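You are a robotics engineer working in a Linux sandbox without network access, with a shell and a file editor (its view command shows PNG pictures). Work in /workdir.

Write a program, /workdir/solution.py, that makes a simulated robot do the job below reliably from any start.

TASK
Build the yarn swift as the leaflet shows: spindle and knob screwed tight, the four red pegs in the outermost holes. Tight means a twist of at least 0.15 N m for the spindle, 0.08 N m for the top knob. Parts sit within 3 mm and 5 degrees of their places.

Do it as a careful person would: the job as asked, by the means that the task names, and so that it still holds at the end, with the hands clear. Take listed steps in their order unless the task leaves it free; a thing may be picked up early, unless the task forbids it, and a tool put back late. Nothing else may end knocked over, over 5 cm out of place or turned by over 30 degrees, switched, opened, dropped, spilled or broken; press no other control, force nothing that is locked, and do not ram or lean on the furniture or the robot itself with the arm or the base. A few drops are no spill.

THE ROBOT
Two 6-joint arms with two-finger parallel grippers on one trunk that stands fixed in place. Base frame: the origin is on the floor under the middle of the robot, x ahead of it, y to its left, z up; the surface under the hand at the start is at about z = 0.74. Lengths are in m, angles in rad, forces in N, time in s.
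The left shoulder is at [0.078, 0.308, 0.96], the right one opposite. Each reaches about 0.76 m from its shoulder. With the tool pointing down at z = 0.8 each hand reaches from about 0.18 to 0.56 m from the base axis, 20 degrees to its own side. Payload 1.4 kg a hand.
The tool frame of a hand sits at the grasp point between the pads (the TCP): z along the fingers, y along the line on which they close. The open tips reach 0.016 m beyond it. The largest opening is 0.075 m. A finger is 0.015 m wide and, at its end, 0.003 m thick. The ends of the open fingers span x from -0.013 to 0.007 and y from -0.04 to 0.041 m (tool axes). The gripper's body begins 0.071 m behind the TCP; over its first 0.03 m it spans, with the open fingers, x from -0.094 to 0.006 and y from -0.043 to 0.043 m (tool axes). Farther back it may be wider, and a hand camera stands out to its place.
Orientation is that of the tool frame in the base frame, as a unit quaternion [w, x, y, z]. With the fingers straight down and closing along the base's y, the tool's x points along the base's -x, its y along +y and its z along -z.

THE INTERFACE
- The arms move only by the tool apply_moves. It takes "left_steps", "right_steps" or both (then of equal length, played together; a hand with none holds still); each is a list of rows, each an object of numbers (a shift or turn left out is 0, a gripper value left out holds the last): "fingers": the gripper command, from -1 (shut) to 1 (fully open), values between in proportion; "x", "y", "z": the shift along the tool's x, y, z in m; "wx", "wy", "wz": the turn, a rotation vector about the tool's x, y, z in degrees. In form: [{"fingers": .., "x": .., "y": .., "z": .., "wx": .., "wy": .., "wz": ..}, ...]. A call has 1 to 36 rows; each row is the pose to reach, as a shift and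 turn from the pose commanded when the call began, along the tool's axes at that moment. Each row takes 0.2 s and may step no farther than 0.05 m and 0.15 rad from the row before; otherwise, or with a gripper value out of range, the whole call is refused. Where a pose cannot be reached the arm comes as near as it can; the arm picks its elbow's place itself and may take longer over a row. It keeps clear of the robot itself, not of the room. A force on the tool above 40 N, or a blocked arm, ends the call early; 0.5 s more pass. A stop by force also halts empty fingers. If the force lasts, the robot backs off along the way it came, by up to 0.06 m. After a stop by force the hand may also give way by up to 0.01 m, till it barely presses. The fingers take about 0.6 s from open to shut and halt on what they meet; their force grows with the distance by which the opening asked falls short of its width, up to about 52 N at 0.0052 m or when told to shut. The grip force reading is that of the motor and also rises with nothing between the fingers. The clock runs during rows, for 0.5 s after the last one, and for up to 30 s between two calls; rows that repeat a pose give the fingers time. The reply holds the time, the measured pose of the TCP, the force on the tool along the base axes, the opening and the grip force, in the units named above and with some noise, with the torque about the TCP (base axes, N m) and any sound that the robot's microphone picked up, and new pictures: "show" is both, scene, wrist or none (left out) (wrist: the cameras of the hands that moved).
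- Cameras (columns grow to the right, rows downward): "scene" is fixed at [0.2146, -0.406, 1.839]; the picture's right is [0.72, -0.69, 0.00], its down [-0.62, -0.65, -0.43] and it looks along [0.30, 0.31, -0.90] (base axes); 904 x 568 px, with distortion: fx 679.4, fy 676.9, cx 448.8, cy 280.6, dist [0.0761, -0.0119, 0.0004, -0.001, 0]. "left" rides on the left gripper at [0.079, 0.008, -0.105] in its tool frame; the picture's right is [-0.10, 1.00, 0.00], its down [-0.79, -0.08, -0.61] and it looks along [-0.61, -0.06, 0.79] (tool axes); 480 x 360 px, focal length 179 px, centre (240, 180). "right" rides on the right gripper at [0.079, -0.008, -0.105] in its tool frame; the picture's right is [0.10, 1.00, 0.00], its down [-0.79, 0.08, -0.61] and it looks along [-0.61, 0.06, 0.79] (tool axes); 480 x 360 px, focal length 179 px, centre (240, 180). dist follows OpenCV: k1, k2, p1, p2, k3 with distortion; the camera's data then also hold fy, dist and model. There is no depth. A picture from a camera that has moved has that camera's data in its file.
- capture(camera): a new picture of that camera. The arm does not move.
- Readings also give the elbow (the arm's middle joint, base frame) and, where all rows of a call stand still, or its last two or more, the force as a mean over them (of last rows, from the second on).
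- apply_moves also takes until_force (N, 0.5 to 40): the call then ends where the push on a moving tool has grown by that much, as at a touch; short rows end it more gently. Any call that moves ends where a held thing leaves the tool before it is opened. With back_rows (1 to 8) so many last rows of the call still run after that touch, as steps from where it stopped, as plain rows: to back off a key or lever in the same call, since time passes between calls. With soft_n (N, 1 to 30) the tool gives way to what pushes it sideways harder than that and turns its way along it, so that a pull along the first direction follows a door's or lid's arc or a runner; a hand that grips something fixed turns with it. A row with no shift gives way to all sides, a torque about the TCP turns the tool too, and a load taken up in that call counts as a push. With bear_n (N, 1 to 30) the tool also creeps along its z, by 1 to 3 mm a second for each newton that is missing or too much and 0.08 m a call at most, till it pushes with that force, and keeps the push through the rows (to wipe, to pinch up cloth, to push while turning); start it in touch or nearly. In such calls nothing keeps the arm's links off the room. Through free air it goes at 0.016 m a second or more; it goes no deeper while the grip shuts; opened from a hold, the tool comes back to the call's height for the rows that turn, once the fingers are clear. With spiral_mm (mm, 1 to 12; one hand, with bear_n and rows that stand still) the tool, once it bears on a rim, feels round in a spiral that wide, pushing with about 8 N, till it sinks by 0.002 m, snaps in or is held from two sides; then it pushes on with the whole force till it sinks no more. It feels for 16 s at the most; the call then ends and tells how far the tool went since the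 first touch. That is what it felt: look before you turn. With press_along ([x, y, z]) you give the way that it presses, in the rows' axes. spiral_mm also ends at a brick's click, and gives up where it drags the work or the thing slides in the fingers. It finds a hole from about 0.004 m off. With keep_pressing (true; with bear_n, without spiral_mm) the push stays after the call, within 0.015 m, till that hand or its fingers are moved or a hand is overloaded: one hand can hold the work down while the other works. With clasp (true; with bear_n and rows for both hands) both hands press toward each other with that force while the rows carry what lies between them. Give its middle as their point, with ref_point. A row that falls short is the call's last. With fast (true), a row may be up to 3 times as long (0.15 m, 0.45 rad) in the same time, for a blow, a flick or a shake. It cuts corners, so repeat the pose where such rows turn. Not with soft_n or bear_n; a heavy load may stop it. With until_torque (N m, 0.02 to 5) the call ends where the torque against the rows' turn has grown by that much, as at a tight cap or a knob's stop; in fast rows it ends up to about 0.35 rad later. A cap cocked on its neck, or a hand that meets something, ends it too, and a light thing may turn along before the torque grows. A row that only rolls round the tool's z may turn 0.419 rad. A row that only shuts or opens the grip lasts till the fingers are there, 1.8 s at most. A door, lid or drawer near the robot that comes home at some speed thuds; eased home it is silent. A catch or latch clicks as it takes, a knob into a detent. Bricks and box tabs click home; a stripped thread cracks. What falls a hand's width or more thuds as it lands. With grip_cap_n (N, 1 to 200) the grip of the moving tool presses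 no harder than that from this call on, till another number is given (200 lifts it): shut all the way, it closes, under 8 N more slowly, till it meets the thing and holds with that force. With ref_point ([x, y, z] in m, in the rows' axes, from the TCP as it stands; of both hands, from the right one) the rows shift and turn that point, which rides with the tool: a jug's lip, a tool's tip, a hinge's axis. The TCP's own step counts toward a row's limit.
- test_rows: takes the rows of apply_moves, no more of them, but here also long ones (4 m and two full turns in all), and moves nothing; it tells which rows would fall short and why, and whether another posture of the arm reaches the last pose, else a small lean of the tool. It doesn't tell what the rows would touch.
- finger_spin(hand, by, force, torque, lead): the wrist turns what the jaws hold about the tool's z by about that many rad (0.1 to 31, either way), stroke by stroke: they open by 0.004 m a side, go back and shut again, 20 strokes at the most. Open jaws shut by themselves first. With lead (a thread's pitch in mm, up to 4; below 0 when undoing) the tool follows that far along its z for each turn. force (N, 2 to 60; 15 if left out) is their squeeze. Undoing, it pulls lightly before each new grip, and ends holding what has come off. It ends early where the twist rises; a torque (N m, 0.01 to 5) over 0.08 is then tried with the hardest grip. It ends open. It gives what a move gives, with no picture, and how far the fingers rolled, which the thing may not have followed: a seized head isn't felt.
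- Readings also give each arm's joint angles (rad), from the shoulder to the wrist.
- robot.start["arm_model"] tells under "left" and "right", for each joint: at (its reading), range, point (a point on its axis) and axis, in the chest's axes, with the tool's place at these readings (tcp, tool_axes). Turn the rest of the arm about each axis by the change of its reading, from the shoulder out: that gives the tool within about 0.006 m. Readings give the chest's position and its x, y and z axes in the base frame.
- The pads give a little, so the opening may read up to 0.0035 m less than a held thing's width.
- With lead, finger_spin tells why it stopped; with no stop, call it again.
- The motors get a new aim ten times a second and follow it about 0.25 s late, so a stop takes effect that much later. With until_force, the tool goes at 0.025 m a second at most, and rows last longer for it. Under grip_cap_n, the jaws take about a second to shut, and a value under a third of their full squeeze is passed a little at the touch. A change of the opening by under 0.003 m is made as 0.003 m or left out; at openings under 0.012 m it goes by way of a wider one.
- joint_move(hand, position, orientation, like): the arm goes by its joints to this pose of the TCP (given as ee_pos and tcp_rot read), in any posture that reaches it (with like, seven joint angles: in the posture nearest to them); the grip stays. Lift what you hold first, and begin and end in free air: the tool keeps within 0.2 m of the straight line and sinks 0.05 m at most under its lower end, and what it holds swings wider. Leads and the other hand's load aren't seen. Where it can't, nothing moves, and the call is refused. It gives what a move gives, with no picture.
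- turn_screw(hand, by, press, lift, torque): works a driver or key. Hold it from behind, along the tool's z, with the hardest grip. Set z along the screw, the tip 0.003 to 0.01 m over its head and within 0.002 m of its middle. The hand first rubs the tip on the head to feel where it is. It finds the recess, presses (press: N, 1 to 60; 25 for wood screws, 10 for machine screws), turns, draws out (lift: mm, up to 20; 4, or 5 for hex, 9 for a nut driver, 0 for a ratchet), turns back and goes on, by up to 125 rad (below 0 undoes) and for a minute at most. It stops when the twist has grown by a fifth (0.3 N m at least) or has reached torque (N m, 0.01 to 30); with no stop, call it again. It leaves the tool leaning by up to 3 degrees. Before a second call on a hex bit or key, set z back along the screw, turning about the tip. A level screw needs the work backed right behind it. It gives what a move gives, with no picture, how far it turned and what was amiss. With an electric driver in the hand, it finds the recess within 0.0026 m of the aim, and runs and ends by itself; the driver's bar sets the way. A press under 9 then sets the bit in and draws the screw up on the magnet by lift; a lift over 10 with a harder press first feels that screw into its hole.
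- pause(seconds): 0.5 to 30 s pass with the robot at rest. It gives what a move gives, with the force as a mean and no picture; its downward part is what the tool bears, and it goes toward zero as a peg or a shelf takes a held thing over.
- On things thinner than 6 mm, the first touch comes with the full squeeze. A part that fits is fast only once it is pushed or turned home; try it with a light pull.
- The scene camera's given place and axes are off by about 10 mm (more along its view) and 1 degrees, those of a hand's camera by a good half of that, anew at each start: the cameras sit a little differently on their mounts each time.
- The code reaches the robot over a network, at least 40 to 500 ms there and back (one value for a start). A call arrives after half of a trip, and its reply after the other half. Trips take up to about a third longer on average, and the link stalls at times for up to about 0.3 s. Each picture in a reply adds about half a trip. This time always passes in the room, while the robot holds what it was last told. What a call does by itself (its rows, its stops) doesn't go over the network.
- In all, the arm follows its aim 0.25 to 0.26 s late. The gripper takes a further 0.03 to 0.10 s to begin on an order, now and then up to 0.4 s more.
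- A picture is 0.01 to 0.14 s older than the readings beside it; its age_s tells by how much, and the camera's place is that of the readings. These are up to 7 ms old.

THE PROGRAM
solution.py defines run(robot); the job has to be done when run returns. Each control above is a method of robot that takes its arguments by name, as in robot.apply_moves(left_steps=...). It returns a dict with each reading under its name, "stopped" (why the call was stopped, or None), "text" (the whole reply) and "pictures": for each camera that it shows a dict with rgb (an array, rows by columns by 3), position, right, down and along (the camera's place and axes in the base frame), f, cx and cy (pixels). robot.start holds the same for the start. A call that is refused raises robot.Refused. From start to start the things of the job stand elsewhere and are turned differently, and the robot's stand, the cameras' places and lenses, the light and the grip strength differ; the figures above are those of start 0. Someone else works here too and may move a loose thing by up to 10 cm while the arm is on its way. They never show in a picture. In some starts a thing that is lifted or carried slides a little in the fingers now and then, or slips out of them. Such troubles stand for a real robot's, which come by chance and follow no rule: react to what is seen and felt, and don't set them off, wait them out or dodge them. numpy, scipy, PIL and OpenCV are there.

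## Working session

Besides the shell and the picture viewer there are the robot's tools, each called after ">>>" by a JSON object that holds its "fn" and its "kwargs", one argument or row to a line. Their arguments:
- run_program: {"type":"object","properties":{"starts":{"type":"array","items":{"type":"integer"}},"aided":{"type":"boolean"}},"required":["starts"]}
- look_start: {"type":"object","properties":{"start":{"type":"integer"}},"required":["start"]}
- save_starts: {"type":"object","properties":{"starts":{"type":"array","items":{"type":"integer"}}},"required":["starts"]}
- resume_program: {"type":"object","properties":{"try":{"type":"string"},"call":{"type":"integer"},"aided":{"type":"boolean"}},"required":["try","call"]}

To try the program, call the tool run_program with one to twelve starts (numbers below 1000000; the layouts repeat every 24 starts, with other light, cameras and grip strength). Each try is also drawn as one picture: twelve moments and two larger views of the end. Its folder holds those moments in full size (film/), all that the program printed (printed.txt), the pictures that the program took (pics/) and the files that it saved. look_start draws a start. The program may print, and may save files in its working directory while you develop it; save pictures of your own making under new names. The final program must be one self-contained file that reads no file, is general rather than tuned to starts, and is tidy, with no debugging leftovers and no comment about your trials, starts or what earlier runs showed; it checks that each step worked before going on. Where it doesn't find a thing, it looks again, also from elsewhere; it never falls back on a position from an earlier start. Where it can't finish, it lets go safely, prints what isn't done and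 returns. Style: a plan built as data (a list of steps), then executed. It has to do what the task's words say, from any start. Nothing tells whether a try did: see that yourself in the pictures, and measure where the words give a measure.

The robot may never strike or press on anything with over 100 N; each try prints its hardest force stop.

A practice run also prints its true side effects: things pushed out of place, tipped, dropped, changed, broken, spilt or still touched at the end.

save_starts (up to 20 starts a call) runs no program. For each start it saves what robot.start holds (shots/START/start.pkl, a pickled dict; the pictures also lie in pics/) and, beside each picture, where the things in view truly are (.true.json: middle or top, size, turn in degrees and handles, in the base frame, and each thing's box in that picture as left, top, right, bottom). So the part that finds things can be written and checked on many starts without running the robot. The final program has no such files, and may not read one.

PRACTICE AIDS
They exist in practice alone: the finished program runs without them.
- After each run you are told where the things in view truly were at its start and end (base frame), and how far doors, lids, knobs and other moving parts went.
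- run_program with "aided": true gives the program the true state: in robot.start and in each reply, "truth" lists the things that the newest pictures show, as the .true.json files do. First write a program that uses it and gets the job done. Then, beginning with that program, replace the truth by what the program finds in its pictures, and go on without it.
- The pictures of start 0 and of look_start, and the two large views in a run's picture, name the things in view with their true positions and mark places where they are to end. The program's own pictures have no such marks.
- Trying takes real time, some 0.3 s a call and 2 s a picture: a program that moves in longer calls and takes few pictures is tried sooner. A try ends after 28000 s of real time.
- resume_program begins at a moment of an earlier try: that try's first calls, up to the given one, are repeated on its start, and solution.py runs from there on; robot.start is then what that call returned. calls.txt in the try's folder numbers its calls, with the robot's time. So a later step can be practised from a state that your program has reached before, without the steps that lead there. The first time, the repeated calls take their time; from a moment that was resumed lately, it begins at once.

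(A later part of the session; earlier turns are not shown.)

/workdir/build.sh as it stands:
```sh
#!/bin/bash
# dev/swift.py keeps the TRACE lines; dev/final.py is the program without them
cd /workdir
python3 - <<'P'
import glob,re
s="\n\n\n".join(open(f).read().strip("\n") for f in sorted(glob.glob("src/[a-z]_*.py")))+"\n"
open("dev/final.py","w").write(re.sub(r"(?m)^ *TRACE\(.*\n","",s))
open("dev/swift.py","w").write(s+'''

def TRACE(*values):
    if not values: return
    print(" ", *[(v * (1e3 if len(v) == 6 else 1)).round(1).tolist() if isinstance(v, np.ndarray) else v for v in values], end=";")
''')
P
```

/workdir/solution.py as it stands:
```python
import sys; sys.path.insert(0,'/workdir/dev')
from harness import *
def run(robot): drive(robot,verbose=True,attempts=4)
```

>>> {"fn": "run_program", "kwargs": {
  "starts": [601273,857643,162773,905119,394569,23027,343285,644367,442001,288787,614949,253439],
  "aided": true
}}

```text
start 601273: the program ran to its end; ended at 1189 s after 526 calls; force stops 0; side effects: none; picture: runs/075_start601273/film.png
truly, at the start (base frame, m): studded foot middle [0.485, 0.0, 0.763], turned -90.0 degrees; cross foot middle [0.512, -0.352, 0.758], turned -178.0 degrees; wooden collar middle [0.556, -0.158, 0.768], turned -5.0 degrees; bearing ring middle [0.365, -0.437, 0.744], turned -1.0 degrees; lower arm middle [0.278, 0.0, 0.757], turned -90.0 degrees; upper arm middle [0.338, 0.0, 0.757], turned -90.0 degrees; brass washer middle [0.305, -0.27, 0.758], turned -90.0 degrees; skein peg middle [0.56, 0.325, 0.796], turned -90.0 degrees; skein peg middle [0.49, 0.325, 0.796], turned -90.0 degrees; skein peg middle [0.56, 0.27, 0.796], turned -90.0 degrees; skein peg middle [0.49, 0.27, 0.796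], turned -90.0 degrees; spindle middle [0.56, 0.19, 0.788], turned -90.0 degrees; top knob middle [0.45, -0.255, 0.757], turned -90.0 degrees; tea towel middle [0.402, 0.501, 0.76], its own corners [[0.445, 0.488, 0.741], [0.481, 0.608, 0.742], [0.404, 0.588, 0.742], [0.287, 0.444, 0.741]], 24% lying open; work board middle [0.43, 0.0, 0.752], turned -90.0 degrees; swift leaflet middle [0.745, -0.34, 0.873], turned -90.0 degrees
truly, at the end (base frame, m): studded foot middle [0.426, 0.116, 0.764], turned -89.0 degrees; cross foot middle [0.425, 0.116, 0.758], turned -179.0 degrees; wooden collar middle [0.426, 0.116, 0.788], turned 16.0 degrees; lower arm middle [0.426, 0.115, 0.825], turned -90.0 degrees; upper arm middle [0.426, 0.115, 0.825], turned 180.0 degrees; brass washer middle [0.426, 0.115, 0.836], turned -79.0 degrees; skein peg middle [0.425, 0.305, 0.868], turned -90.0 degrees; skein peg middle [0.236, 0.117, 0.868], turned -138.0 degrees; skein peg middle [0.616, 0.114, 0.868], turned -70.0 degrees; skein peg middle [0.426, -0.075, 0.868], turned -140.0 degrees; top knob middle [0.426, 0.116, 0.848], turned -62.0 degrees; tea towel middle [0.402, 0.501, 0.76], its own corners [[0.445, 0.488, 0.741], [0.481, 0.608, 0.742], [0.404, 0.588, 0.742], [0.287, 0.444, 0.741]], 24% lying open
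DONE
0@10/46s 1@34/108s 2@57/150s 3@159/427s 4@182/469s 5@199/505s 6@217/545s 7@281/787s 8@290/819s 9@304/860s 10@316/940s 11@335/986s 12@431/1319s 13@440/1345s 14@463/1387s 15@481/1423s 16@499/1468s 17@516/1513s 18@516/1513s 19@518/1517s 20@520/1523s 21@521/1525s 22@522/1527s

start 857643: the program ran to its end; ended at 1032 s after 448 calls; force stops 0; side effects: none; picture: runs/075_start857643/film.png
truly, at the start (base frame, m): studded foot middle [0.435, 0.05, 0.763], turned -90.0 degrees; cross foot middle [0.425, -0.285, 0.758], turned 0.0 degrees; wooden collar middle [0.537, -0.084, 0.768], turned 22.0 degrees; bearing ring middle [0.526, -0.217, 0.752], turned -130.0 degrees; lower arm middle [0.228, 0.05, 0.757], turned -90.0 degrees; upper arm middle [0.288, 0.05, 0.757], turned -90.0 degrees; brass washer middle [0.255, -0.22, 0.758], turned -90.0 degrees; skein peg middle [0.51, 0.375, 0.796], turned -90.0 degrees; skein peg middle [0.44, 0.375, 0.796], turned -90.0 degrees; skein peg middle [0.51, 0.32, 0.796], turned -90.0 degrees; skein peg middle [0.44, 0.32, 0.796], turned -90.0 degrees; spindle middle [0.51, 0.24, 0.788], turned -90.0 degrees; top knob middle [0.4, -0.205, 0.757], turned -90.0 degrees; work board middle [0.38, 0.05, 0.752], turned -90.0 degrees; swift leaflet middle [0.688, -0.29, 0.873], turned -90.0 degrees
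truly, at the end (base frame, m): studded foot middle [0.395, 0.116, 0.764], turned -90.0 degrees; cross foot middle [0.396, 0.115, 0.758], turned 0.0 degrees; wooden collar middle [0.395, 0.115, 0.788], turned 45.0 degrees; lower arm middle [0.395, 0.116, 0.825], turned -90.0 degrees; upper arm middle [0.395, 0.116, 0.825], turned 0.0 degrees; brass washer middle [0.395, 0.115, 0.836], turned -102.0 degrees; skein peg middle [0.396, 0.306, 0.868], turned -100.0 degrees; skein peg middle [0.205, 0.116, 0.868], turned -150.0 degrees; skein peg middle [0.585, 0.115, 0.868], turned -91.0 degrees; top knob middle [0.395, 0.116, 0.848], turned -54.0 degrees; tea towel middle [0.352, 0.551, 0.76], its own corners [[0.395, 0.538, 0.741], [0.431, 0.658, 0.742], [0.354, 0.638, 0.742], [0.237, 0.494, 0.741]], 24% lying open; orange t-shirt middle [0.646, 0.558, 0.773], its own corners (two of the hem, then the upper outer ends) [[0.689, 0.543, 0.741], [0.635, 0.538, 0.741], [0.547, 0.539, 0.741], [0.691, 0.61, 0.741]], the middle of its top edge [0.616, 0.56, 0.797], 19% lying open
DONE
0@11/39s 1@27/72s 2@47/110s 3@141/387s 4@166/436s 5@182/469s 6@198/506s 7@213/542s 8@221/563s 9@234/602s 10@246/695s 11@265/741s 12@356/1094s 13@365/1115s 14@383/1153s 15@400/1201s 16@420/1251s 17@438/1296s 18@438/1296s 19@440/1300s 20@442/1306s 21@443/1308s 22@444/1310s

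start 162773: the program ran to its end; ended at 1350 s after 536 calls; force stops 0; side effects: none; picture: runs/075_start162773/film.png
truly, at the start (base frame, m): studded foot middle [0.537, 0.06, 0.763], turned -91.0 degrees; cross foot middle [0.519, -0.275, 0.758], turned -1.0 degrees; wooden collar middle [0.473, -0.052, 0.768], turned -4.0 degrees; bearing ring middle [0.51, -0.366, 0.744], turned -124.0 degrees; lower arm middle [0.33, 0.065, 0.757], turned -91.0 degrees; upper arm middle [0.39, 0.064, 0.757], turned -91.0 degrees; brass washer middle [0.35, -0.206, 0.758], turned -91.0 degrees; skein peg middle [0.62, 0.383, 0.796], turned -91.0 degrees; skein peg middle [0.551, 0.385, 0.796], turned -91.0 degrees; skein peg middle [0.619, 0.328, 0.796], turned -91.0 degrees; skein peg middle [0.549, 0.33, 0.796], turned -91.0 degrees; spindle middle [0.617, 0.248, 0.788], turned -91.0 degrees; top knob middle [0.496, -0.194, 0.757], turned -91.0 degrees; tea towel middle [0.452, 0.551, 0.76], its own corners [[0.495, 0.538, 0.741], [0.531, 0.658, 0.742], [0.454, 0.638, 0.742], [0.337, 0.494, 0.741]], 24% lying open; work board middle [0.482, 0.061, 0.752], turned -91.0 degrees
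truly, at the end (base frame, m): studded foot middle [0.436, 0.115, 0.764], turned -118.0 degrees; cross foot middle [0.436, 0.115, 0.758], turned -26.0 degrees; wooden collar middle [0.436, 0.115, 0.788], turned -10.0 degrees; lower arm middle [0.437, 0.116, 0.825], turned 64.0 degrees; upper arm middle [0.437, 0.116, 0.825], turned -28.0 degrees; brass washer middle [0.437, 0.115, 0.836], turned -88.0 degrees; skein peg middle [0.521, 0.286, 0.868], turned -127.0 degrees; skein peg middle [0.269, 0.206, 0.868], turned -177.0 degrees; skein peg middle [0.604, 0.026, 0.868], turned -125.0 degrees; skein peg middle [0.352, -0.054, 0.868], turned -164.0 degrees; top knob middle [0.436, 0.115, 0.848], turned -68.0 degrees; tea towel middle [0.452, 0.551, 0.76], its own corners [[0.495, 0.538, 0.741], [0.531, 0.658, 0.742], [0.454, 0.638, 0.742], [0.337, 0.494, 0.741]], 24% lying open
!! 3 @157 the left arm does not reach far enough in screw>follow [([533, 60, 808], -106.0, 0)]
!! 4 @186 the collar is not where it was in fit>bring>take>reach>sight>expect [([451, -48, 768], 9.0, 0)]
DONE
0@11/39s 1@33/90s 2@55/136s 3@185/484s 4@217/562s 5@235/602s 6@260/681s 7@279/736s 8@287/765s 9@301/810s 10@313/901s 11@332/953s 12@423/1321s 13@440/1364s 14@457/1402s 15@474/1443s 16@493/1492s 17@517/1555s 18@526/1585s 19@528/1591s 20@530/1597s 21@531/1599s 22@532/1603s

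start 905119: the program ran to its end; ended at 1240 s after 510 calls; force stops 0; side effects: none; picture: runs/075_start905119/film.png
truly, at the start (base frame, m): studded foot middle [0.483, 0.013, 0.763], turned -90.0 degrees; cross foot middle [0.357, -0.342, 0.758], turned 0.0 degrees; wooden collar middle [0.563, -0.164, 0.768], turned -68.0 degrees; bearing ring middle [0.546, -0.253, 0.752], turned -90.0 degrees; lower arm middle [0.284, 0.076, 0.757], turned -87.0 degrees; upper arm middle [0.336, 0.014, 0.757], turned -90.0 degrees; brass washer middle [0.301, -0.256, 0.758], turned -90.0 degrees; skein peg middle [0.56, 0.337, 0.796], turned -90.0 degrees; skein peg middle [0.49, 0.338, 0.796], turned -90.0 degrees; skein peg middle [0.56, 0.282, 0.796], turned -90.0 degrees; skein peg middle [0.49, 0.283, 0.796], turned -90.0 degrees; spindle middle [0.559, 0.202, 0.788], turned -90.0 degrees; top knob middle [0.446, -0.242, 0.757], turned -90.0 degrees; tea towel middle [0.402, 0.501, 0.76], its own corners [[0.445, 0.488, 0.741], [0.481, 0.608, 0.742], [0.404, 0.588, 0.742], [0.287, 0.444, 0.741]], 24% lying open; work board middle [0.428, 0.013, 0.752], turned -90.0 degrees; swift leaflet middle [0.735, -0.313, 0.873], turned -90.0 degrees
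truly, at the end (base frame, m): studded foot middle [0.407, 0.127, 0.764], turned -94.0 degrees; cross foot middle [0.407, 0.127, 0.758], turned -2.0 degrees; wooden collar middle [0.408, 0.127, 0.788], turned -51.0 degrees; lower arm middle [0.407, 0.128, 0.825], turned -93.0 degrees; upper arm middle [0.407, 0.128, 0.825], turned -5.0 degrees; brass washer middle [0.407, 0.127, 0.836], turned -75.0 degrees; skein peg middle [0.416, 0.318, 0.868], turned -94.0 degrees; skein peg middle [0.218, 0.144, 0.868], turned -144.0 degrees; skein peg middle [0.596, 0.111, 0.868], turned -115.0 degrees; skein peg middle [0.397, -0.062, 0.868], turned -142.0 degrees; top knob middle [0.407, 0.127, 0.848], turned -53.0 degrees; tea towel middle [0.402, 0.501, 0.76], its own corners [[0.445, 0.488, 0.741], [0.481, 0.608, 0.742], [0.404, 0.588, 0.742], [0.287, 0.444, 0.741]], 24% lying open
DONE
0@19/77s 1@37/119s 2@55/157s 3@163/484s 4@187/539s 5@203/575s 6@223/624s 7@243/686s 8@251/710s 9@264/741s 10@276/830s 11@295/878s 12@386/1234s 13@394/1260s 14@420/1322s 15@440/1368s 16@463/1414s 17@482/1461s 18@500/1513s 19@502/1518s 20@504/1524s 21@505/1526s 22@506/1528s

start 394569: the program ran to its end; ended at 1148 s after 494 calls; force stops 0; side effects: none; picture: runs/075_start394569/film.png
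truly, at the start (base frame, m): studded foot middle [0.485, 0.0, 0.763], turned -90.0 degrees; cross foot middle [0.475, -0.335, 0.758], turned 0.0 degrees; wooden collar middle [0.576, -0.112, 0.768], turned 89.0 degrees; bearing ring middle [0.472, -0.403, 0.744], turned 140.0 degrees; lower arm middle [0.278, 0.0, 0.757], turned -90.0 degrees; upper arm middle [0.338, 0.0, 0.757], turned -90.0 degrees; brass washer middle [0.305, -0.27, 0.758], turned -90.0 degrees; skein peg middle [0.56, 0.325, 0.796], turned -90.0 degrees; skein peg middle [0.49, 0.325, 0.796], turned -90.0 degrees; skein peg middle [0.56, 0.27, 0.796], turned -90.0 degrees; skein peg middle [0.49, 0.27, 0.796], turned -90.0 degrees; spindle middle [0.56, 0.19, 0.788], turned -90.0 degrees; top knob middle [0.45, -0.255, 0.757], turned -90.0 degrees; tea towel middle [0.402, 0.501, 0.76], its own corners [[0.445, 0.488, 0.741], [0.481, 0.608, 0.742], [0.404, 0.588, 0.742], [0.287, 0.444, 0.741]], 24% lying open; work board middle [0.43, 0.0, 0.752], turned -90.0 degrees; swift leaflet middle [0.731, -0.335, 0.873], turned -90.0 degrees
truly, at the end (base frame, m): studded foot middle [0.419, 0.12, 0.764], turned -96.0 degrees; cross foot middle [0.419, 0.12, 0.758], turned -5.0 degrees; wooden collar middle [0.419, 0.12, 0.788], turned 103.0 degrees; lower arm middle [0.419, 0.12, 0.825], turned -96.0 degrees; upper arm middle [0.419, 0.12, 0.825], turned 173.0 degrees; brass washer middle [0.419, 0.12, 0.836], turned -81.0 degrees; skein peg middle [0.437, 0.309, 0.868], turned -95.0 degrees; skein peg middle [0.607, 0.095, 0.868], turned -118.0 degrees; skein peg middle [0.4, -0.069, 0.868], turned -144.0 degrees; top knob middle [0.419, 0.12, 0.848], turned -58.0 degrees; tea towel middle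 [0.402, 0.501, 0.76], its own corners [[0.445, 0.488, 0.741], [0.481, 0.608, 0.742], [0.404, 0.588, 0.742], [0.287, 0.444, 0.741]], 24% lying open
DONE
0@10/33s 1@25/62s 2@44/97s 3@143/381s 4@164/422s 5@183/461s 6@201/502s 7@230/614s 8@239/639s 9@253/679s 10@265/766s 11@284/817s 12@377/1145s 13@385/1168s 14@402/1212s 15@425/1270s 16@444/1314s 17@467/1363s 18@484/1396s 19@486/1401s 20@488/1407s 21@489/1409s 22@490/1411s

start 23027: the program ran to its end; ended at 1354 s after 502 calls; force stops 0; side effects: none; picture: runs/075_start23027/film.png
truly, at the start (base frame, m): studded foot middle [0.485, 0.05, 0.763], turned -90.0 degrees; cross foot middle [0.475, -0.285, 0.758], turned 0.0 degrees; wooden collar middle [0.567, -0.126, 0.768], turned 117.0 degrees; bearing ring middle [0.541, -0.212, 0.752], turned -2.0 degrees; lower arm middle [0.289, 0.175, 0.757], turned -88.0 degrees; upper arm middle [0.338, 0.05, 0.757], turned -90.0 degrees; brass washer middle [0.305, -0.22, 0.758], turned -90.0 degrees; skein peg middle [0.56, 0.375, 0.796], turned -90.0 degrees; skein peg middle [0.49, 0.375, 0.796], turned -90.0 degrees; skein peg middle [0.56, 0.32, 0.796], turned -90.0 degrees; skein peg middle [0.49, 0.32, 0.796], turned -90.0 degrees; spindle middle [0.56, 0.24, 0.788], turned -90.0 degrees; top knob middle [0.45, -0.205, 0.757], turned -90.0 degrees; tea towel middle [0.402, 0.551, 0.76], its own corners [[0.445, 0.538, 0.741], [0.481, 0.658, 0.742], [0.404, 0.638, 0.742], [0.287, 0.494, 0.741]], 24% lying open; work board middle [0.43, 0.05, 0.752], turned -90.0 degrees
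truly, at the end (base frame, m): studded foot middle [0.427, 0.117, 0.764], turned -91.0 degrees; cross foot middle [0.427, 0.117, 0.758], turned 0.0 degrees; wooden collar middle [0.427, 0.117, 0.788], turned 136.0 degrees; lower arm middle [0.426, 0.117, 0.825], turned -90.0 degrees; upper arm middle [0.426, 0.118, 0.825], turned -1.0 degrees; brass washer middle [0.426, 0.117, 0.836], turned -89.0 degrees; skein peg middle [0.425, 0.307, 0.868], turned -101.0 degrees; skein peg middle [0.616, 0.114, 0.868], turned -91.0 degrees; skein peg middle [0.427, -0.072, 0.868], turned -139.0 degrees; top knob middle [0.427, 0.117, 0.848], turned -110.0 degrees; tea towel middle [0.402, 0.551, 0.76], its own corners [[0.445, 0.538, 0.741], [0.481, 0.658, 0.742], [0.404, 0.638, 0.742], [0.287, 0.494, 0.741]], 24% lying open
!! 9 @269 the washer is not where it was in fit>bring>place>seated>sight>expect [([425, 84, 839], -83.0, 14)]
!! 11 @288 the knob is not where it was in crown>fit>bring>take>reach>sight>expect [([417, -152, 757], -88.0, 0)]
DONE
0@11/41s 1@36/105s 2@55/149s 3@157/478s 4@177/523s 5@196/575s 6@214/620s 7@243/749s 8@253/782s 9@275/841s 10@286/921s 11@314/997s 12@405/1360s 13@413/1378s 14@429/1423s 15@446/1477s 16@464/1524s 17@483/1571s 18@492/1593s 19@494/1598s 20@496/1605s 21@497/1608s 22@498/1610s

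start 343285: the program ran to its end; ended at 1255 s after 505 calls; force stops 0; side effects: none; picture: runs/075_start343285/film.png
truly, at the start (base frame, m): studded foot middle [0.489, 0.056, 0.763], turned -90.0 degrees; cross foot middle [0.427, -0.303, 0.758], turned 17.0 degrees; wooden collar middle [0.563, -0.145, 0.768], turned -90.0 degrees; bearing ring middle [0.553, -0.21, 0.752], turned -90.0 degrees; lower arm middle [0.282, 0.057, 0.757], turned -90.0 degrees; upper arm middle [0.342, 0.057, 0.757], turned -90.0 degrees; brass washer middle [0.308, -0.213, 0.758], turned -90.0 degrees; skein peg middle [0.566, 0.38, 0.796], turned -90.0 degrees; skein peg middle [0.496, 0.381, 0.796], turned -90.0 degrees; skein peg middle [0.566, 0.325, 0.796], turned -90.0 degrees; skein peg middle [0.496, 0.326, 0.796], turned -90.0 degrees; spindle middle [0.565, 0.245, 0.788], turned -90.0 degrees; top knob middle [0.453, -0.199, 0.757], turned -90.0 degrees; tea towel middle [0.402, 0.551, 0.76], its own corners [[0.445, 0.538, 0.741], [0.481, 0.658, 0.742], [0.404, 0.638, 0.742], [0.287, 0.494, 0.741]], 24% lying open
truly, at the end (base frame, m): studded foot middle [0.42, 0.114, 0.764], turned -91.0 degrees; cross foot middle [0.419, 0.115, 0.758], turned -1.0 degrees; wooden collar middle [0.42, 0.114, 0.788], turned -71.0 degrees; lower arm middle [0.42, 0.115, 0.825], turned -90.0 degrees; upper arm middle [0.42, 0.115, 0.825], turned -1.0 degrees; brass washer middle [0.42, 0.114, 0.836], turned -91.0 degrees; skein peg middle [0.419, 0.305, 0.868], turned -103.0 degrees; skein peg middle [0.229, 0.119, 0.868], turned -151.0 degrees; skein peg middle [0.61, 0.111, 0.868], turned -100.0 degrees; skein peg middle [0.42, -0.075, 0.868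], turned -139.0 degrees; top knob middle [0.42, 0.114, 0.848], turned -54.0 degrees; tea towel middle [0.402, 0.551, 0.76], its own corners [[0.445, 0.538, 0.741], [0.481, 0.658, 0.742], [0.404, 0.638, 0.742], [0.287, 0.494, 0.741]], 24% lying open
!! 7 @213 the upper arm is not where it was in fit>bring>take>glide>follow>send [([340, 59, 757], -90.0, 0)]
!! 7 @224 the upper arm is not where it was in fit>bring>place>travel>follow>send [([334, 73, 757], -88.0, 0)]
DONE
0@11/41s 1@26/76s 2@45/114s 3@143/408s 4@164/457s 5@179/491s 6@206/571s 7@245/679s 8@253/706s 9@271/764s 10@283/860s 11@304/916s 12@395/1273s 13@403/1294s 14@423/1337s 15@444/1389s 16@467/1435s 17@486/1484s 18@495/1508s 19@497/1515s 20@499/1522s 21@500/1524s 22@501/1526s

start 644367: the program ran to its end; ended at 1149 s after 477 calls; force stops 0; side effects: none; picture: runs/075_start644367/film.png
truly, at the start (base frame, m): studded foot middle [0.435, 0.05, 0.763], turned -90.0 degrees; cross foot middle [0.425, -0.285, 0.758], turned 0.0 degrees; wooden collar middle [0.49, -0.116, 0.768], turned -111.0 degrees; bearing ring middle [0.34, -0.365, 0.744], turned -38.0 degrees; lower arm middle [0.225, 0.105, 0.757], turned -87.0 degrees; upper arm middle [0.288, 0.05, 0.757], turned -90.0 degrees; brass washer middle [0.255, -0.22, 0.758], turned -90.0 degrees; skein peg middle [0.51, 0.375, 0.796], turned -90.0 degrees; skein peg middle [0.44, 0.375, 0.796], turned -90.0 degrees; skein peg middle [0.51, 0.32, 0.796], turned -90.0 degrees; skein peg middle [0.44, 0.32, 0.796], turned -90.0 degrees; spindle middle [0.51, 0.24, 0.788], turned -90.0 degrees; top knob middle [0.4, -0.205, 0.757], turned -90.0 degrees; tea towel middle [0.352, 0.551, 0.76], its own corners [[0.395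, 0.538, 0.741], [0.431, 0.658, 0.742], [0.354, 0.638, 0.742], [0.237, 0.494, 0.741]], 24% lying open; work board middle [0.38, 0.05, 0.752], turned -90.0 degrees; swift leaflet middle [0.69, -0.273, 0.873], turned -90.0 degrees
truly, at the end (base frame, m): studded foot middle [0.397, 0.111, 0.764], turned -92.0 degrees; cross foot middle [0.397, 0.11, 0.758], turned -2.0 degrees; wooden collar middle [0.397, 0.111, 0.788], turned -93.0 degrees; lower arm middle [0.397, 0.111, 0.825], turned -90.0 degrees; upper arm middle [0.396, 0.111, 0.825], turned 0.0 degrees; brass washer middle [0.397, 0.11, 0.836], turned -103.0 degrees; skein peg middle [0.397, 0.301, 0.868], turned -101.0 degrees; skein peg middle [0.586, 0.112, 0.868], turned -109.0 degrees; skein peg middle [0.396, -0.079, 0.868], turned -140.0 degrees; top knob middle [0.397, 0.111, 0.848], turned -54.0 degrees; tea towel middle [0.352, 0.551, 0.76], its own corners [[0.395, 0.538, 0.741], [0.431, 0.658, 0.742], [0.354, 0.638, 0.742], [0.237, 0.494, 0.741]], 24% lying open; orange t-shirt middle [0.646, 0.558, 0.773], its own corners (two of the hem, then the upper outer ends) [[0.689, 0.543, 0.741], [0.635, 0.538, 0.741], [0.547, 0.539, 0.741], [0.691, 0.61, 0.741]], the middle of its top edge [0.616, 0.56, 0.797], 19% lying open
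!! 1 @13 the cross foot is not where it was in fit>bring>take>reach>sight>expect [([421, -255, 758], 0.0, 0)]
DONE
0@11/38s 1@31/79s 2@53/117s 3@149/392s 4@183/481s 5@201/518s 6@217/559s 7@239/622s 8@247/644s 9@264/686s 10@276/785s 11@298/841s 12@388/1170s 13@396/1191s 14@412/1233s 15@431/1282s 16@449/1323s 17@467/1365s 18@467/1365s 19@469/1369s 20@471/1374s 21@472/1376s 22@473/1378s

start 442001: the program ran to its end; ended at 1279 s after 519 calls; force stops 0; side effects: none; picture: runs/075_start442001/film.png
truly, at the start (base frame, m): studded foot middle [0.502, 0.059, 0.763], turned -90.0 degrees; cross foot middle [0.493, -0.276, 0.758], turned 0.0 degrees; wooden collar middle [0.566, -0.058, 0.768], turned 75.0 degrees; bearing ring middle [0.362, -0.378, 0.744], turned -81.0 degrees; lower arm middle [0.295, 0.059, 0.757], turned -90.0 degrees; upper arm middle [0.355, 0.059, 0.757], turned -90.0 degrees; brass washer middle [0.323, -0.211, 0.758], turned -90.0 degrees; skein peg middle [0.576, 0.384, 0.796], turned -90.0 degrees; skein peg middle [0.506, 0.384, 0.796], turned -90.0 degrees; skein peg middle [0.576, 0.329, 0.796], turned -90.0 degrees; skein peg middle [0.506, 0.329, 0.796], turned -90.0 degrees; spindle middle [0.576, 0.249, 0.788], turned -90.0 degrees; top knob middle [0.467, -0.196, 0.757], turned -90.0 degrees; tea towel middle [0.402, 0.551, 0.76], its own corners [[0.445, 0.538, 0.741], [0.481, 0.658, 0.742], [0.404, 0.638, 0.742], [0.287, 0.494, 0.741]], 24% lying open; work board middle [0.447, 0.059, 0.752], turned -90.0 degrees
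truly, at the end (base frame, m): studded foot middle [0.414, 0.121, 0.764], turned -97.0 degrees; cross foot middle [0.414, 0.121, 0.758], turned -6.0 degrees; wooden collar middle [0.415, 0.121, 0.788], turned 78.0 degrees; lower arm middle [0.414, 0.122, 0.825], turned 84.0 degrees; upper arm middle [0.414, 0.122, 0.825], turned -8.0 degrees; brass washer middle [0.414, 0.122, 0.836], turned -83.0 degrees; skein peg middle [0.435, 0.311, 0.868], turned -107.0 degrees; skein peg middle [0.602, 0.095, 0.868], turned -116.0 degrees; top knob middle [0.414, 0.121, 0.848], turned -67.0 degrees; tea towel middle [0.402, 0.551, 0.76], its own corners [[0.445, 0.538, 0.741], [0.481, 0.658, 0.742], [0.404, 0.638, 0.742], [0.287, 0.494, 0.741]], 24% lying open
DONE
0@11/39s 1@28/74s 2@54/134s 3@153/411s 4@182/478s 5@219/574s 6@237/624s 7@259/685s 8@268/714s 9@281/751s 10@293/843s 11@315/894s 12@405/1232s 13@413/1253s 14@430/1297s 15@447/1339s 16@469/1390s 17@492/1438s 18@509/1484s 19@511/1491s 20@513/1496s 21@514/1499s 22@515/1501s

start 288787: the program ran to its end; ended at 1256 s after 507 calls; force stops 0; side effects: none; picture: runs/075_start288787/film.png
truly, at the start (base frame, m): studded foot middle [0.441, 0.157, 0.763], turned -91.0 degrees; cross foot middle [0.428, -0.178, 0.758], turned -1.0 degrees; wooden collar middle [0.514, 0.003, 0.768], turned -105.0 degrees; bearing ring middle [0.51, -0.117, 0.752], turned 178.0 degrees; lower arm middle [0.234, 0.159, 0.757], turned -91.0 degrees; upper arm middle [0.294, 0.158, 0.757], turned -91.0 degrees; brass washer middle [0.258, -0.111, 0.758], turned -91.0 degrees; skein peg middle [0.519, 0.481, 0.796], turned -91.0 degrees; skein peg middle [0.449, 0.482, 0.796], turned -91.0 degrees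; skein peg middle [0.518, 0.426, 0.796], turned -91.0 degrees; skein peg middle [0.448, 0.427, 0.796], turned -91.0 degrees; spindle middle [0.518, 0.346, 0.788], turned -91.0 degrees; top knob middle [0.404, -0.098, 0.757], turned -91.0 degrees; work board middle [0.386, 0.157, 0.752], turned -91.0 degrees; swift leaflet middle [0.696, -0.102, 0.873], turned -89.0 degrees
truly, at the end (base frame, m): studded foot middle [0.405, 0.121, 0.764], turned -99.0 degrees; cross foot middle [0.405, 0.121, 0.758], turned -9.0 degrees; wooden collar middle [0.405, 0.122, 0.788], turned -104.0 degrees; lower arm middle [0.405, 0.122, 0.825], turned -99.0 degrees; upper arm middle [0.405, 0.122, 0.825], turned -10.0 degrees; brass washer middle [0.405, 0.122, 0.836], turned -70.0 degrees; skein peg middle [0.433, 0.31, 0.868], turned -118.0 degrees; skein peg middle [0.218, 0.156, 0.868], turned -179.0 degrees; skein peg middle [0.591, 0.088, 0.868], turned -139.0 degrees; skein peg middle [0.377, -0.066, 0.868], turned -168.0 degrees; top knob middle [0.405, 0.121, 0.848], turned -71.0 degrees; tea towel middle [0.352, 0.651, 0.76], its own corners [[0.395, 0.638, 0.741], [0.431, 0.758, 0.742], [0.354, 0.738, 0.742], [0.237, 0.594, 0.741]], 24% lying open; work board middle [0.386, 0.158, 0.752], turned -91.0 degrees
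DONE
0@10/32s 1@29/74s 2@48/114s 3@143/417s 4@166/468s 5@186/519s 6@205/567s 7@220/604s 8@228/629s 9@243/661s 10@254/753s 11@291/869s 12@382/1214s 13@398/1278s 14@424/1347s 15@441/1388s 16@459/1433s 17@478/1479s 18@497/1530s 19@499/1536s 20@501/1543s 21@502/1546s 22@503/1548s

start 614949: the program ran to its end; ended at 1343 s after 549 calls; force stops 0; side effects: none; picture: runs/075_start614949/film.png
truly, at the start (base frame, m): studded foot middle [0.537, 0.166, 0.763], turned -92.0 degrees; cross foot middle [0.517, -0.169, 0.758], turned -2.0 degrees; wooden collar middle [0.621, 0.019, 0.768], turned -23.0 degrees; bearing ring middle [0.419, -0.268, 0.744], turned 15.0 degrees; lower arm middle [0.33, 0.172, 0.757], turned -92.0 degrees; upper arm middle [0.39, 0.17, 0.757], turned -92.0 degrees; brass washer middle [0.349, -0.098, 0.758], turned -92.0 degrees; skein peg middle [0.622, 0.488, 0.796], turned -92.0 degrees; skein peg middle [0.552, 0.491, 0.796], turned -92.0 degrees; skein peg middle [0.62, 0.434, 0.796], turned -92.0 degrees; skein peg middle [0.55, 0.436, 0.796], turned -92.0 degrees; spindle middle [0.618, 0.354, 0.788], turned -92.0 degrees; top knob middle [0.494, -0.088, 0.757], turned -92.0 degrees; work board middle [0.482, 0.168, 0.752], turned -92.0 degrees
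truly, at the end (base frame, m): studded foot middle [0.425, 0.122, 0.764], turned -92.0 degrees; cross foot middle [0.425, 0.122, 0.758], turned 178.0 degrees; wooden collar middle [0.425, 0.122, 0.788], turned 3.0 degrees; lower arm middle [0.425, 0.122, 0.825], turned 88.0 degrees; upper arm middle [0.425, 0.122, 0.825], turned -2.0 degrees; brass washer middle [0.425, 0.122, 0.836], turned -54.0 degrees; skein peg middle [0.431, 0.311, 0.868], turned -111.0 degrees; skein peg middle [0.235, 0.13, 0.868], turned -152.0 degrees; skein peg middle [0.614, 0.114, 0.868], turned -125.0 degrees; skein peg middle [0.419, -0.068, 0.868], turned -151.0 degrees; top knob middle [0.425, 0.122, 0.848], turned -113.0 degrees; tea towel middle [0.452, 0.651, 0.76], its own corners [[0.495, 0.638, 0.741], [0.531, 0.758, 0.742], [0.454, 0.738, 0.742], [0.337, 0.594, 0.741]], 24% lying open; work board middle [0.482, 0.168, 0.752], turned -92.0 degrees
!! 5 @201 the ring is not where it was in fit>bring>take>reach>sight>expect [([321, -277, 744], 13.0, 0)]
DONE
0@11/41s 1@60/199s 2@79/237s 3@175/482s 4@198/529s 5@224/587s 6@247/646s 7@310/905s 8@319/937s 9@332/964s 10@343/1042s 11@363/1087s 12@456/1400s 13@456/1400s 14@475/1452s 15@497/1501s 16@519/1551s 17@539/1592s 18@539/1592s 19@541/1596s 20@543/1601s 21@544/1604s 22@545/1606s

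start 253439: the program ran to its end; ended at 1177 s after 510 calls; force stops 0; side effects: none; picture: runs/075_start253439/film.png
truly, at the start (base frame, m): studded foot middle [0.485, 0.05, 0.763], turned -90.0 degrees; cross foot middle [0.451, -0.286, 0.758], turned 3.0 degrees; wooden collar middle [0.585, -0.207, 0.768], turned -170.0 degrees; bearing ring middle [0.502, -0.365, 0.744], turned -145.0 degrees; lower arm middle [0.278, 0.05, 0.757], turned -90.0 degrees; upper arm middle [0.338, 0.05, 0.757], turned -90.0 degrees; brass washer middle [0.305, -0.22, 0.758], turned -90.0 degrees; skein peg middle [0.56, 0.375, 0.796], turned -90.0 degrees; skein peg middle [0.49, 0.375, 0.796], turned -90.0 degrees; skein peg middle [0.56, 0.32, 0.796], turned -90.0 degrees; skein peg middle [0.49, 0.32, 0.796], turned -90.0 degrees; spindle middle [0.56, 0.24, 0.788], turned -90.0 degrees; top knob middle [0.45, -0.205, 0.757], turned -90.0 degrees; tea towel middle [0.402, 0.551, 0.76], its own corners [[0.445, 0.538, 0.741], [0.481, 0.658, 0.742], [0.404, 0.638, 0.742], [0.287, 0.494, 0.741]], 24% lying open; work board middle [0.43, 0.05, 0.752], turned -90.0 degrees
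truly, at the end (base frame, m): studded foot middle [0.418, 0.124, 0.764], turned -92.0 degrees; cross foot middle [0.419, 0.123, 0.758], turned -2.0 degrees; wooden collar middle [0.419, 0.124, 0.788], turned -142.0 degrees; lower arm middle [0.418, 0.123, 0.825], turned -91.0 degrees; upper arm middle [0.419, 0.124, 0.825], turned -1.0 degrees; brass washer middle [0.418, 0.124, 0.836], turned -78.0 degrees; skein peg middle [0.42, 0.314, 0.868], turned -102.0 degrees; skein peg middle [0.229, 0.128, 0.868], turned -151.0 degrees; skein peg middle [0.609, 0.119, 0.868], turned -92.0 degrees; skein peg middle [0.416, -0.067, 0.868], turned -140.0 degrees; top knob middle [0.418, 0.124, 0.848], turned -54.0 degrees; tea towel middle [0.402, 0.551, 0.76], its own corners [[0.445, 0.538, 0.741], [0.481, 0.658, 0.742], [0.404, 0.638, 0.742], [0.287, 0.494, 0.741]], 24% lying open
DONE
0@10/45s 1@33/100s 2@59/153s 3@161/418s 4@193/486s 5@209/521s 6@228/564s 7@250/641s 8@258/666s 9@273/714s 10@285/804s 11@308/874s 12@401/1196s 13@409/1215s 14@430/1263s 15@448/1308s 16@471/1352s 17@491/1391s 18@500/1411s 19@502/1417s 20@504/1423s 21@505/1425s 22@506/1427s
```

```bash
cd /workdir && python3 dev/t_tight.py 075; echo; awk '/^== 3 /,/^== 4 /' runs/075_start162773/trace.txt | sed 's/   look/ look/' | tr '\n' ' ' | sed 's/  */ /g' | cut -c900-2400; for s in 601273 614949; do echo; echo "#### $s"; awk '/^== 7 /,/^== 8 /' runs/075_start$s/trace.txt | sed 's/   look/ look/; s/lower arm/L/g; s/upper arm/U/g' | tr '\n' ' ' | sed 's/  */ /g' | cut -c1-3800; echo; done
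```

```text
 162773 l x0.537 y0.059 turn  18 shift  4 lean 22 Fz 15.7 Fxy 2.6 med 0.09 19 24 27 38 30 26 49
 23027 l x0.484 y0.050 turn   2 shift  1 lean  9 Fz 14.5 Fxy 2.6 med 0.09 22 22 26 25 27 31 35
 253439 l x0.484 y0.050 turn   1 shift  2 lean 11 Fz 15.4 Fxy 2.1 med 0.06 10 10 13 22 29 46 39
 288787 l x0.440 y0.156 turn   1 shift  3 lean  0 Fz 19.9 Fxy 2.0 med 0.07 18 23 29 32 19 22 37
 343285 l x0.489 y0.055 turn   1 shift  1 lean  4 Fz 18.9 Fxy 2.7 med 0.08  8 10 16 24 24 37 32
 394569 r x0.484 y0.000 turn   2 shift  8 lean 13 Fz 16.9 Fxy 2.8 med 0.10 11 16 22 12 28 40 47
 442001 l x0.501 y0.060 turn   2 shift  3 lean  8 Fz 15.8 Fxy 3.3 med 0.07  9 14 13 14 23 34 51
 601273 r x0.483 y-0.001 turn   3 shift  6 lean 15 Fz 16.2 Fxy 3.1 med 0.09 13 18 17  7 22 35 43
 614949 l x0.539 y0.165 turn   1 shift  4 lean  9 Fz 15.8 Fxy 1.8 med 0.06 10 11 13 20 28 36 44
 644367 l x0.435 y0.050 turn   1 shift  3 lean  2 Fz 19.2 Fxy 2.4 med 0.06 16 20 15 19 24 40 44
 857643 l x0.434 y0.050 turn   1 shift  1 lean  4 Fz 18.8 Fxy 2.4 med 0.06 10 15 21 22 26 38 41
 905119 l x0.483 y0.012 turn   2 shift  4 lean 10 Fz 15.2 Fxy 4.2 med 0.12 23 30 28 29 21 32 41

 2002:0.07; look[145] 0.82 studded foot 506 0.79 spindle 208 0.64 2093:0.07; 2100:0.11; 2107:0.07; 2114:0.11; 2121:0.09; 2128:0.08; 2135:0.11; 2142:0.09; 2149:0.10;!! 3 @157 the left arm does not reach far enough in screw>follow [([533, 60, 808], -106.0, 0)] == 3 screw the spindle tight @157 t=426 look[161] 0.75 spindle 168 0.71 look[162] 0.74 spindle 200 0.73 look[163] 0.62 spindle 216 0.52 2163:0.07; 2170:0.11; 2177:0.10; 2184:0.11; 2191:0.12; 2198:0.19; 2205:0.24; 2212:0.27; 2219:0.38; 2226:0.30; 2233:0.26; 2240:0.49; look[182] 0.66 studded foot 476 0.77 spindle 189 0.56 look[185] 0.77 studded foot 411 0.86 spindle 185 0.75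 left [-0.2, -0.1, 3.5, -32.7, -40.2, 0.2] 185 0.75; truth [([533, 60, 808], -167.0, 0)] foot [([533, 60, 764], -110.0, 0)] studd [-1, 0, -1] spind [-1, 0, 0] == 4 put the collar on @185 t=484 

#### 601273
== 7 lay the U into the lower one @217 t=545 carry right 1.79 False; look[218] 0.87 U 245 0.94 look[219] 0.84 U 225 0.94 look[220] 0.84 U 223 0.90 look[222] 0.83 U 165 0.85 err[-1, -2, 0]t0/1 look[223] 0.92 L 284 0.96 U 149 0.97 err[-2, -1, 1]t1/1 look[224] 0.96 L 303 0.94 U 156 0.98 err[-2, -1, 1]t1/1 D; 18.1(-1.2,-0.9); D; 7.8(-1.7,-0.4); D; look[228] 0.90 L 273 0.82 U 164 0.98 err[-3, -1, 1]t2/1 8.4(-0.8,-0.3); P; 12.3(0.5,0.0); D; look[231] 0.92 L 281 0.89 U 164 0.91 err[-3, -1, 1]t3/1 12.0(0.4,0.2); P; 16.4(0.9,1.2); D; 12.1(0.5,0.3); D; 8.3(0.1,-0.6); D; look[236] 0.89 L 274 0.79 U 166 0.94 err[-4, -1, 1]t2/1 8.1(-0.9,-0.8); P; 11.8(-0.3,-0.4); D; look[239] 0.91 L 279 0.89 U 164 0.88 err[-3, -1, 1]t3/1 11.8(-0.3,-0.2); P; 16.1(0.3,1.2); D; look[242] 0.91 L 277 0.87 U 164 0.89 err[-2, -2, 0]t3/1 15.9(1.1,1.4); P; 17.5(-0.3,-0.5); P; 12.4(0.2,-0.2); D; look[246] 0.92 L 272 0.90 U 164 0.85 err[-3, -2, 1]t3/1 11.9(-0.1,-0.7); P; 15.7(1.3,1.4); D; look[249] 0.91 L 280 0.86 U 164 0.86 err[-3, -2, 0]t3/1 15.7(1.4,1.5); P; 8.4(-2.2,-0.3); D; look[252] 0.87 L 272 0.82 U 164 0.85 err[-3, -1, 0]t3/1 8.3(-0.7,-0.5); P; 11.8(0.2,0.6); D; look[255] 0.91 L 284 0.91 U 162 0.83 err[-3, -1, 1]t3/1 12.0(0.7,-0.6); P; 12.1(-0.6,1.0); P; 12.2(-0.3,0.6); R; look[259] 0.91 L 281 0.91 U 162 0.81 err[-3, -2, 1]t3/1 12.0(0.9,-1.1); P; 11.2(-0.5,-0.1); P; 11.1(0.8,-0.7); R; look[263] 0.79 L 110 0.83 U 150 0.80 err[-2, 0, 2]t3/1 look[264] 0.90 L 273 0.91 U 165 0.83 err[-3, -1, 2]t3/1 witness [-1.8, -0.6, 11.1, 0.6, -12.8, 6.5]; 9.6(-1.8,-0.6); P; 11.4(-0.2,1.3); P; 15.3(1.8,1.5); D; STRAYED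 knob; look[268] 0.89 L 279 0.82 U 167 0.84 err[-2, -2, 0]t3/1 15.1(2.1,1.7); P; 11.3(-1.4,-2.2); D; look[271] 0.91 L 281 0.90 U 164 0.86 err[-4, -1, 1]t2/1 11.7(-1.4,-2.1); P; 16.4(1.2,1.6); D; look[274] 0.88 L 281 0.83 U 163 0.86 err[-3, -1, 0]t3/1 15.7(1.4,2.3); P; 11.7(-1.1,-1.0); D; 3.3(-0.4,-1.1); D; look[278] 0.90 L 277 0.93 U 160 0.85 err[-3, -1, 0]t2/1 -0.6(-1.1,-0.8); look[281] 0.94 L 468 0.97 U 172 1.00 left [-1.0, -0.3, 1.5, -0.7, 9.1, 13.8] 172 1.0; truth [([480, -1, 825], 174.0, 0)] foot [([480, -1, 764], -92.0, 0)] studd [-3, -1, -1] upper [-3, -1, 0] == 8 slide the swift to where its arms can swing @281 t=787 


#### 614949
== 7 lay the U into the lower one @247 t=646 carry left 1.93 False; look[249] 0.90 U 183 0.99 look[250] 0.87 U 185 1.00 look[251] 0.89 U 185 1.00 look[253] 0.87 U 154 1.00 err[0, 0, 0]t0/0 look[255] 0.92 L 238 0.91 U 148 0.83 err[-1, 0, 1]t1/0 look[256] 0.96 L 261 0.99 U 153 0.92 err[-1, 0, 0]t0/0 D; 20.0(-2.0,2.0); D; 16.4(1.0,1.0); D; look[260] 0.98 L 268 0.99 U 153 1.00 err[-1, 1, 0]t1/0 16.6(0.9,1.7); P; 11.6(-1.7,-0.1); D; look[263] 0.95 L 260 0.96 U 150 0.93 err[-1, -1, 0]t1/1 11.7(0.8,-0.7); P; 7.8(-1.5,-0.2); D; look[266] 0.93 L 259 0.87 U 148 0.92 err[-1, 0, 0]t1/0 7.2(-1.1,0.0); P; 11.4(0.4,-0.3); D; look[269] 0.93 L 260 0.97 U 150 0.86 err[-1, 0, 0]t1/0 11.6(0.1,-1.0); P; 11.6(-1.2,1.9); P; 11.5(-0.7,0.0); R; look[273] 0.97 L 262 0.98 U 150 0.99 err[-1, 0, 0]t1/0 11.5(0.1,1.2); P; 10.9(-0.6,0.1); P; 10.8(-0.3,0.5); R; look[277] 0.90 L 121 0.94 U 183 0.87 err[-2, 0, 1]t1/1 look[278] 0.96 L 261 0.97 U 150 0.97 err[-1, 1, 1]t1/1 witness [1.4, 0.5, 13.4, -4.0, -11.4, 3.0]; 11.9(1.4,0.5); P; 10.9(-1.0,-0.4); P; 11.1(0.6,-0.2); R; look[282] 0.95 L 254 0.93 U 148 0.94 err[-1, 0, 0]t1/0 8.7(-0.8,0.0); P; 10.9(1.0,-0.1); P; 10.6(-0.0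,0.7); R; look[286] 0.97 L 257 0.96 U 150 0.98 err[-1, 0, 0]t1/0 11.6(-0.3,0.7); P; 10.7(1.0,0.2); P; 10.8(-1.2,-0.5); R; look[290] 0.97 L 258 0.98 U 149 0.99 err[-1, 1, 0]t1/0 12.2(-0.6,2.4); P; 11.5(1.8,-1.3); P; 11.1(0.5,-0.1); R; look[294] 0.89 L 152 0.91 U 183 0.87 err[-1, -2, 1]t1/0 look[295] 0.96 L 259 0.97 U 149 0.99 err[-1, -1, 1]t1/0 witness [-0.2, 1.6, 13.4, -8.8, -4.5, 8.1]; 11.9(-0.2,1.6); P; 11.1(-0.0,-0.4); P; 11.1(-0.4,0.2); R; look[299] 0.98 L 262 0.97 U 149 0.99 err[-1, 0, 0]t1/0 11.6(2.7,0.4); P; 10.6(-2.2,-0.2); P; 6.9(0.3,1.3); D; look[303] 0.96 L 259 0.93 U 148 0.99 err[-1, 0, 0]t1/0 7.4(0.9,0.3); P; 7.4(-0.0,-0.8); P; 3.4(-0.5,-0.0); D; look[307] 0.95 L 252 0.94 U 145 0.96 err[-1, 0, 0]t1/0 -1.4(0.1,-0.4); look[310] 0.90 L 426 0.91 U 160 0.82 left [-0.6, -0.2, 0.4, 10.0, 5.6, 2.3] 160 0.82; truth [([537, 166, 825], -3.0, 0)] foot [([537, 166, 764], -92.0, 0)] studd [-1, 0, -1] upper [-1, 1, 0] == 8 slide the swift to where its arms can swing @310 t=905 
```

```bash
cd /workdir && ./build.sh && python3 dev/lint.py && cp dev/final.py solution.py && cp dev/final.py tmp/solution_076.py && diff tmp/solution_071.py solution.py
```

```text
2197 lines
2155c2155
<     step("screw the spindle tight", Workshop.screw, part="spindle", grip=Grip(20, 4, 11), torque=0.23, press=14),
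---
>     step("screw the spindle tight", Workshop.screw, part="spindle", grip=Grip(20, 4, 11), torque=0.23, press=20),
```

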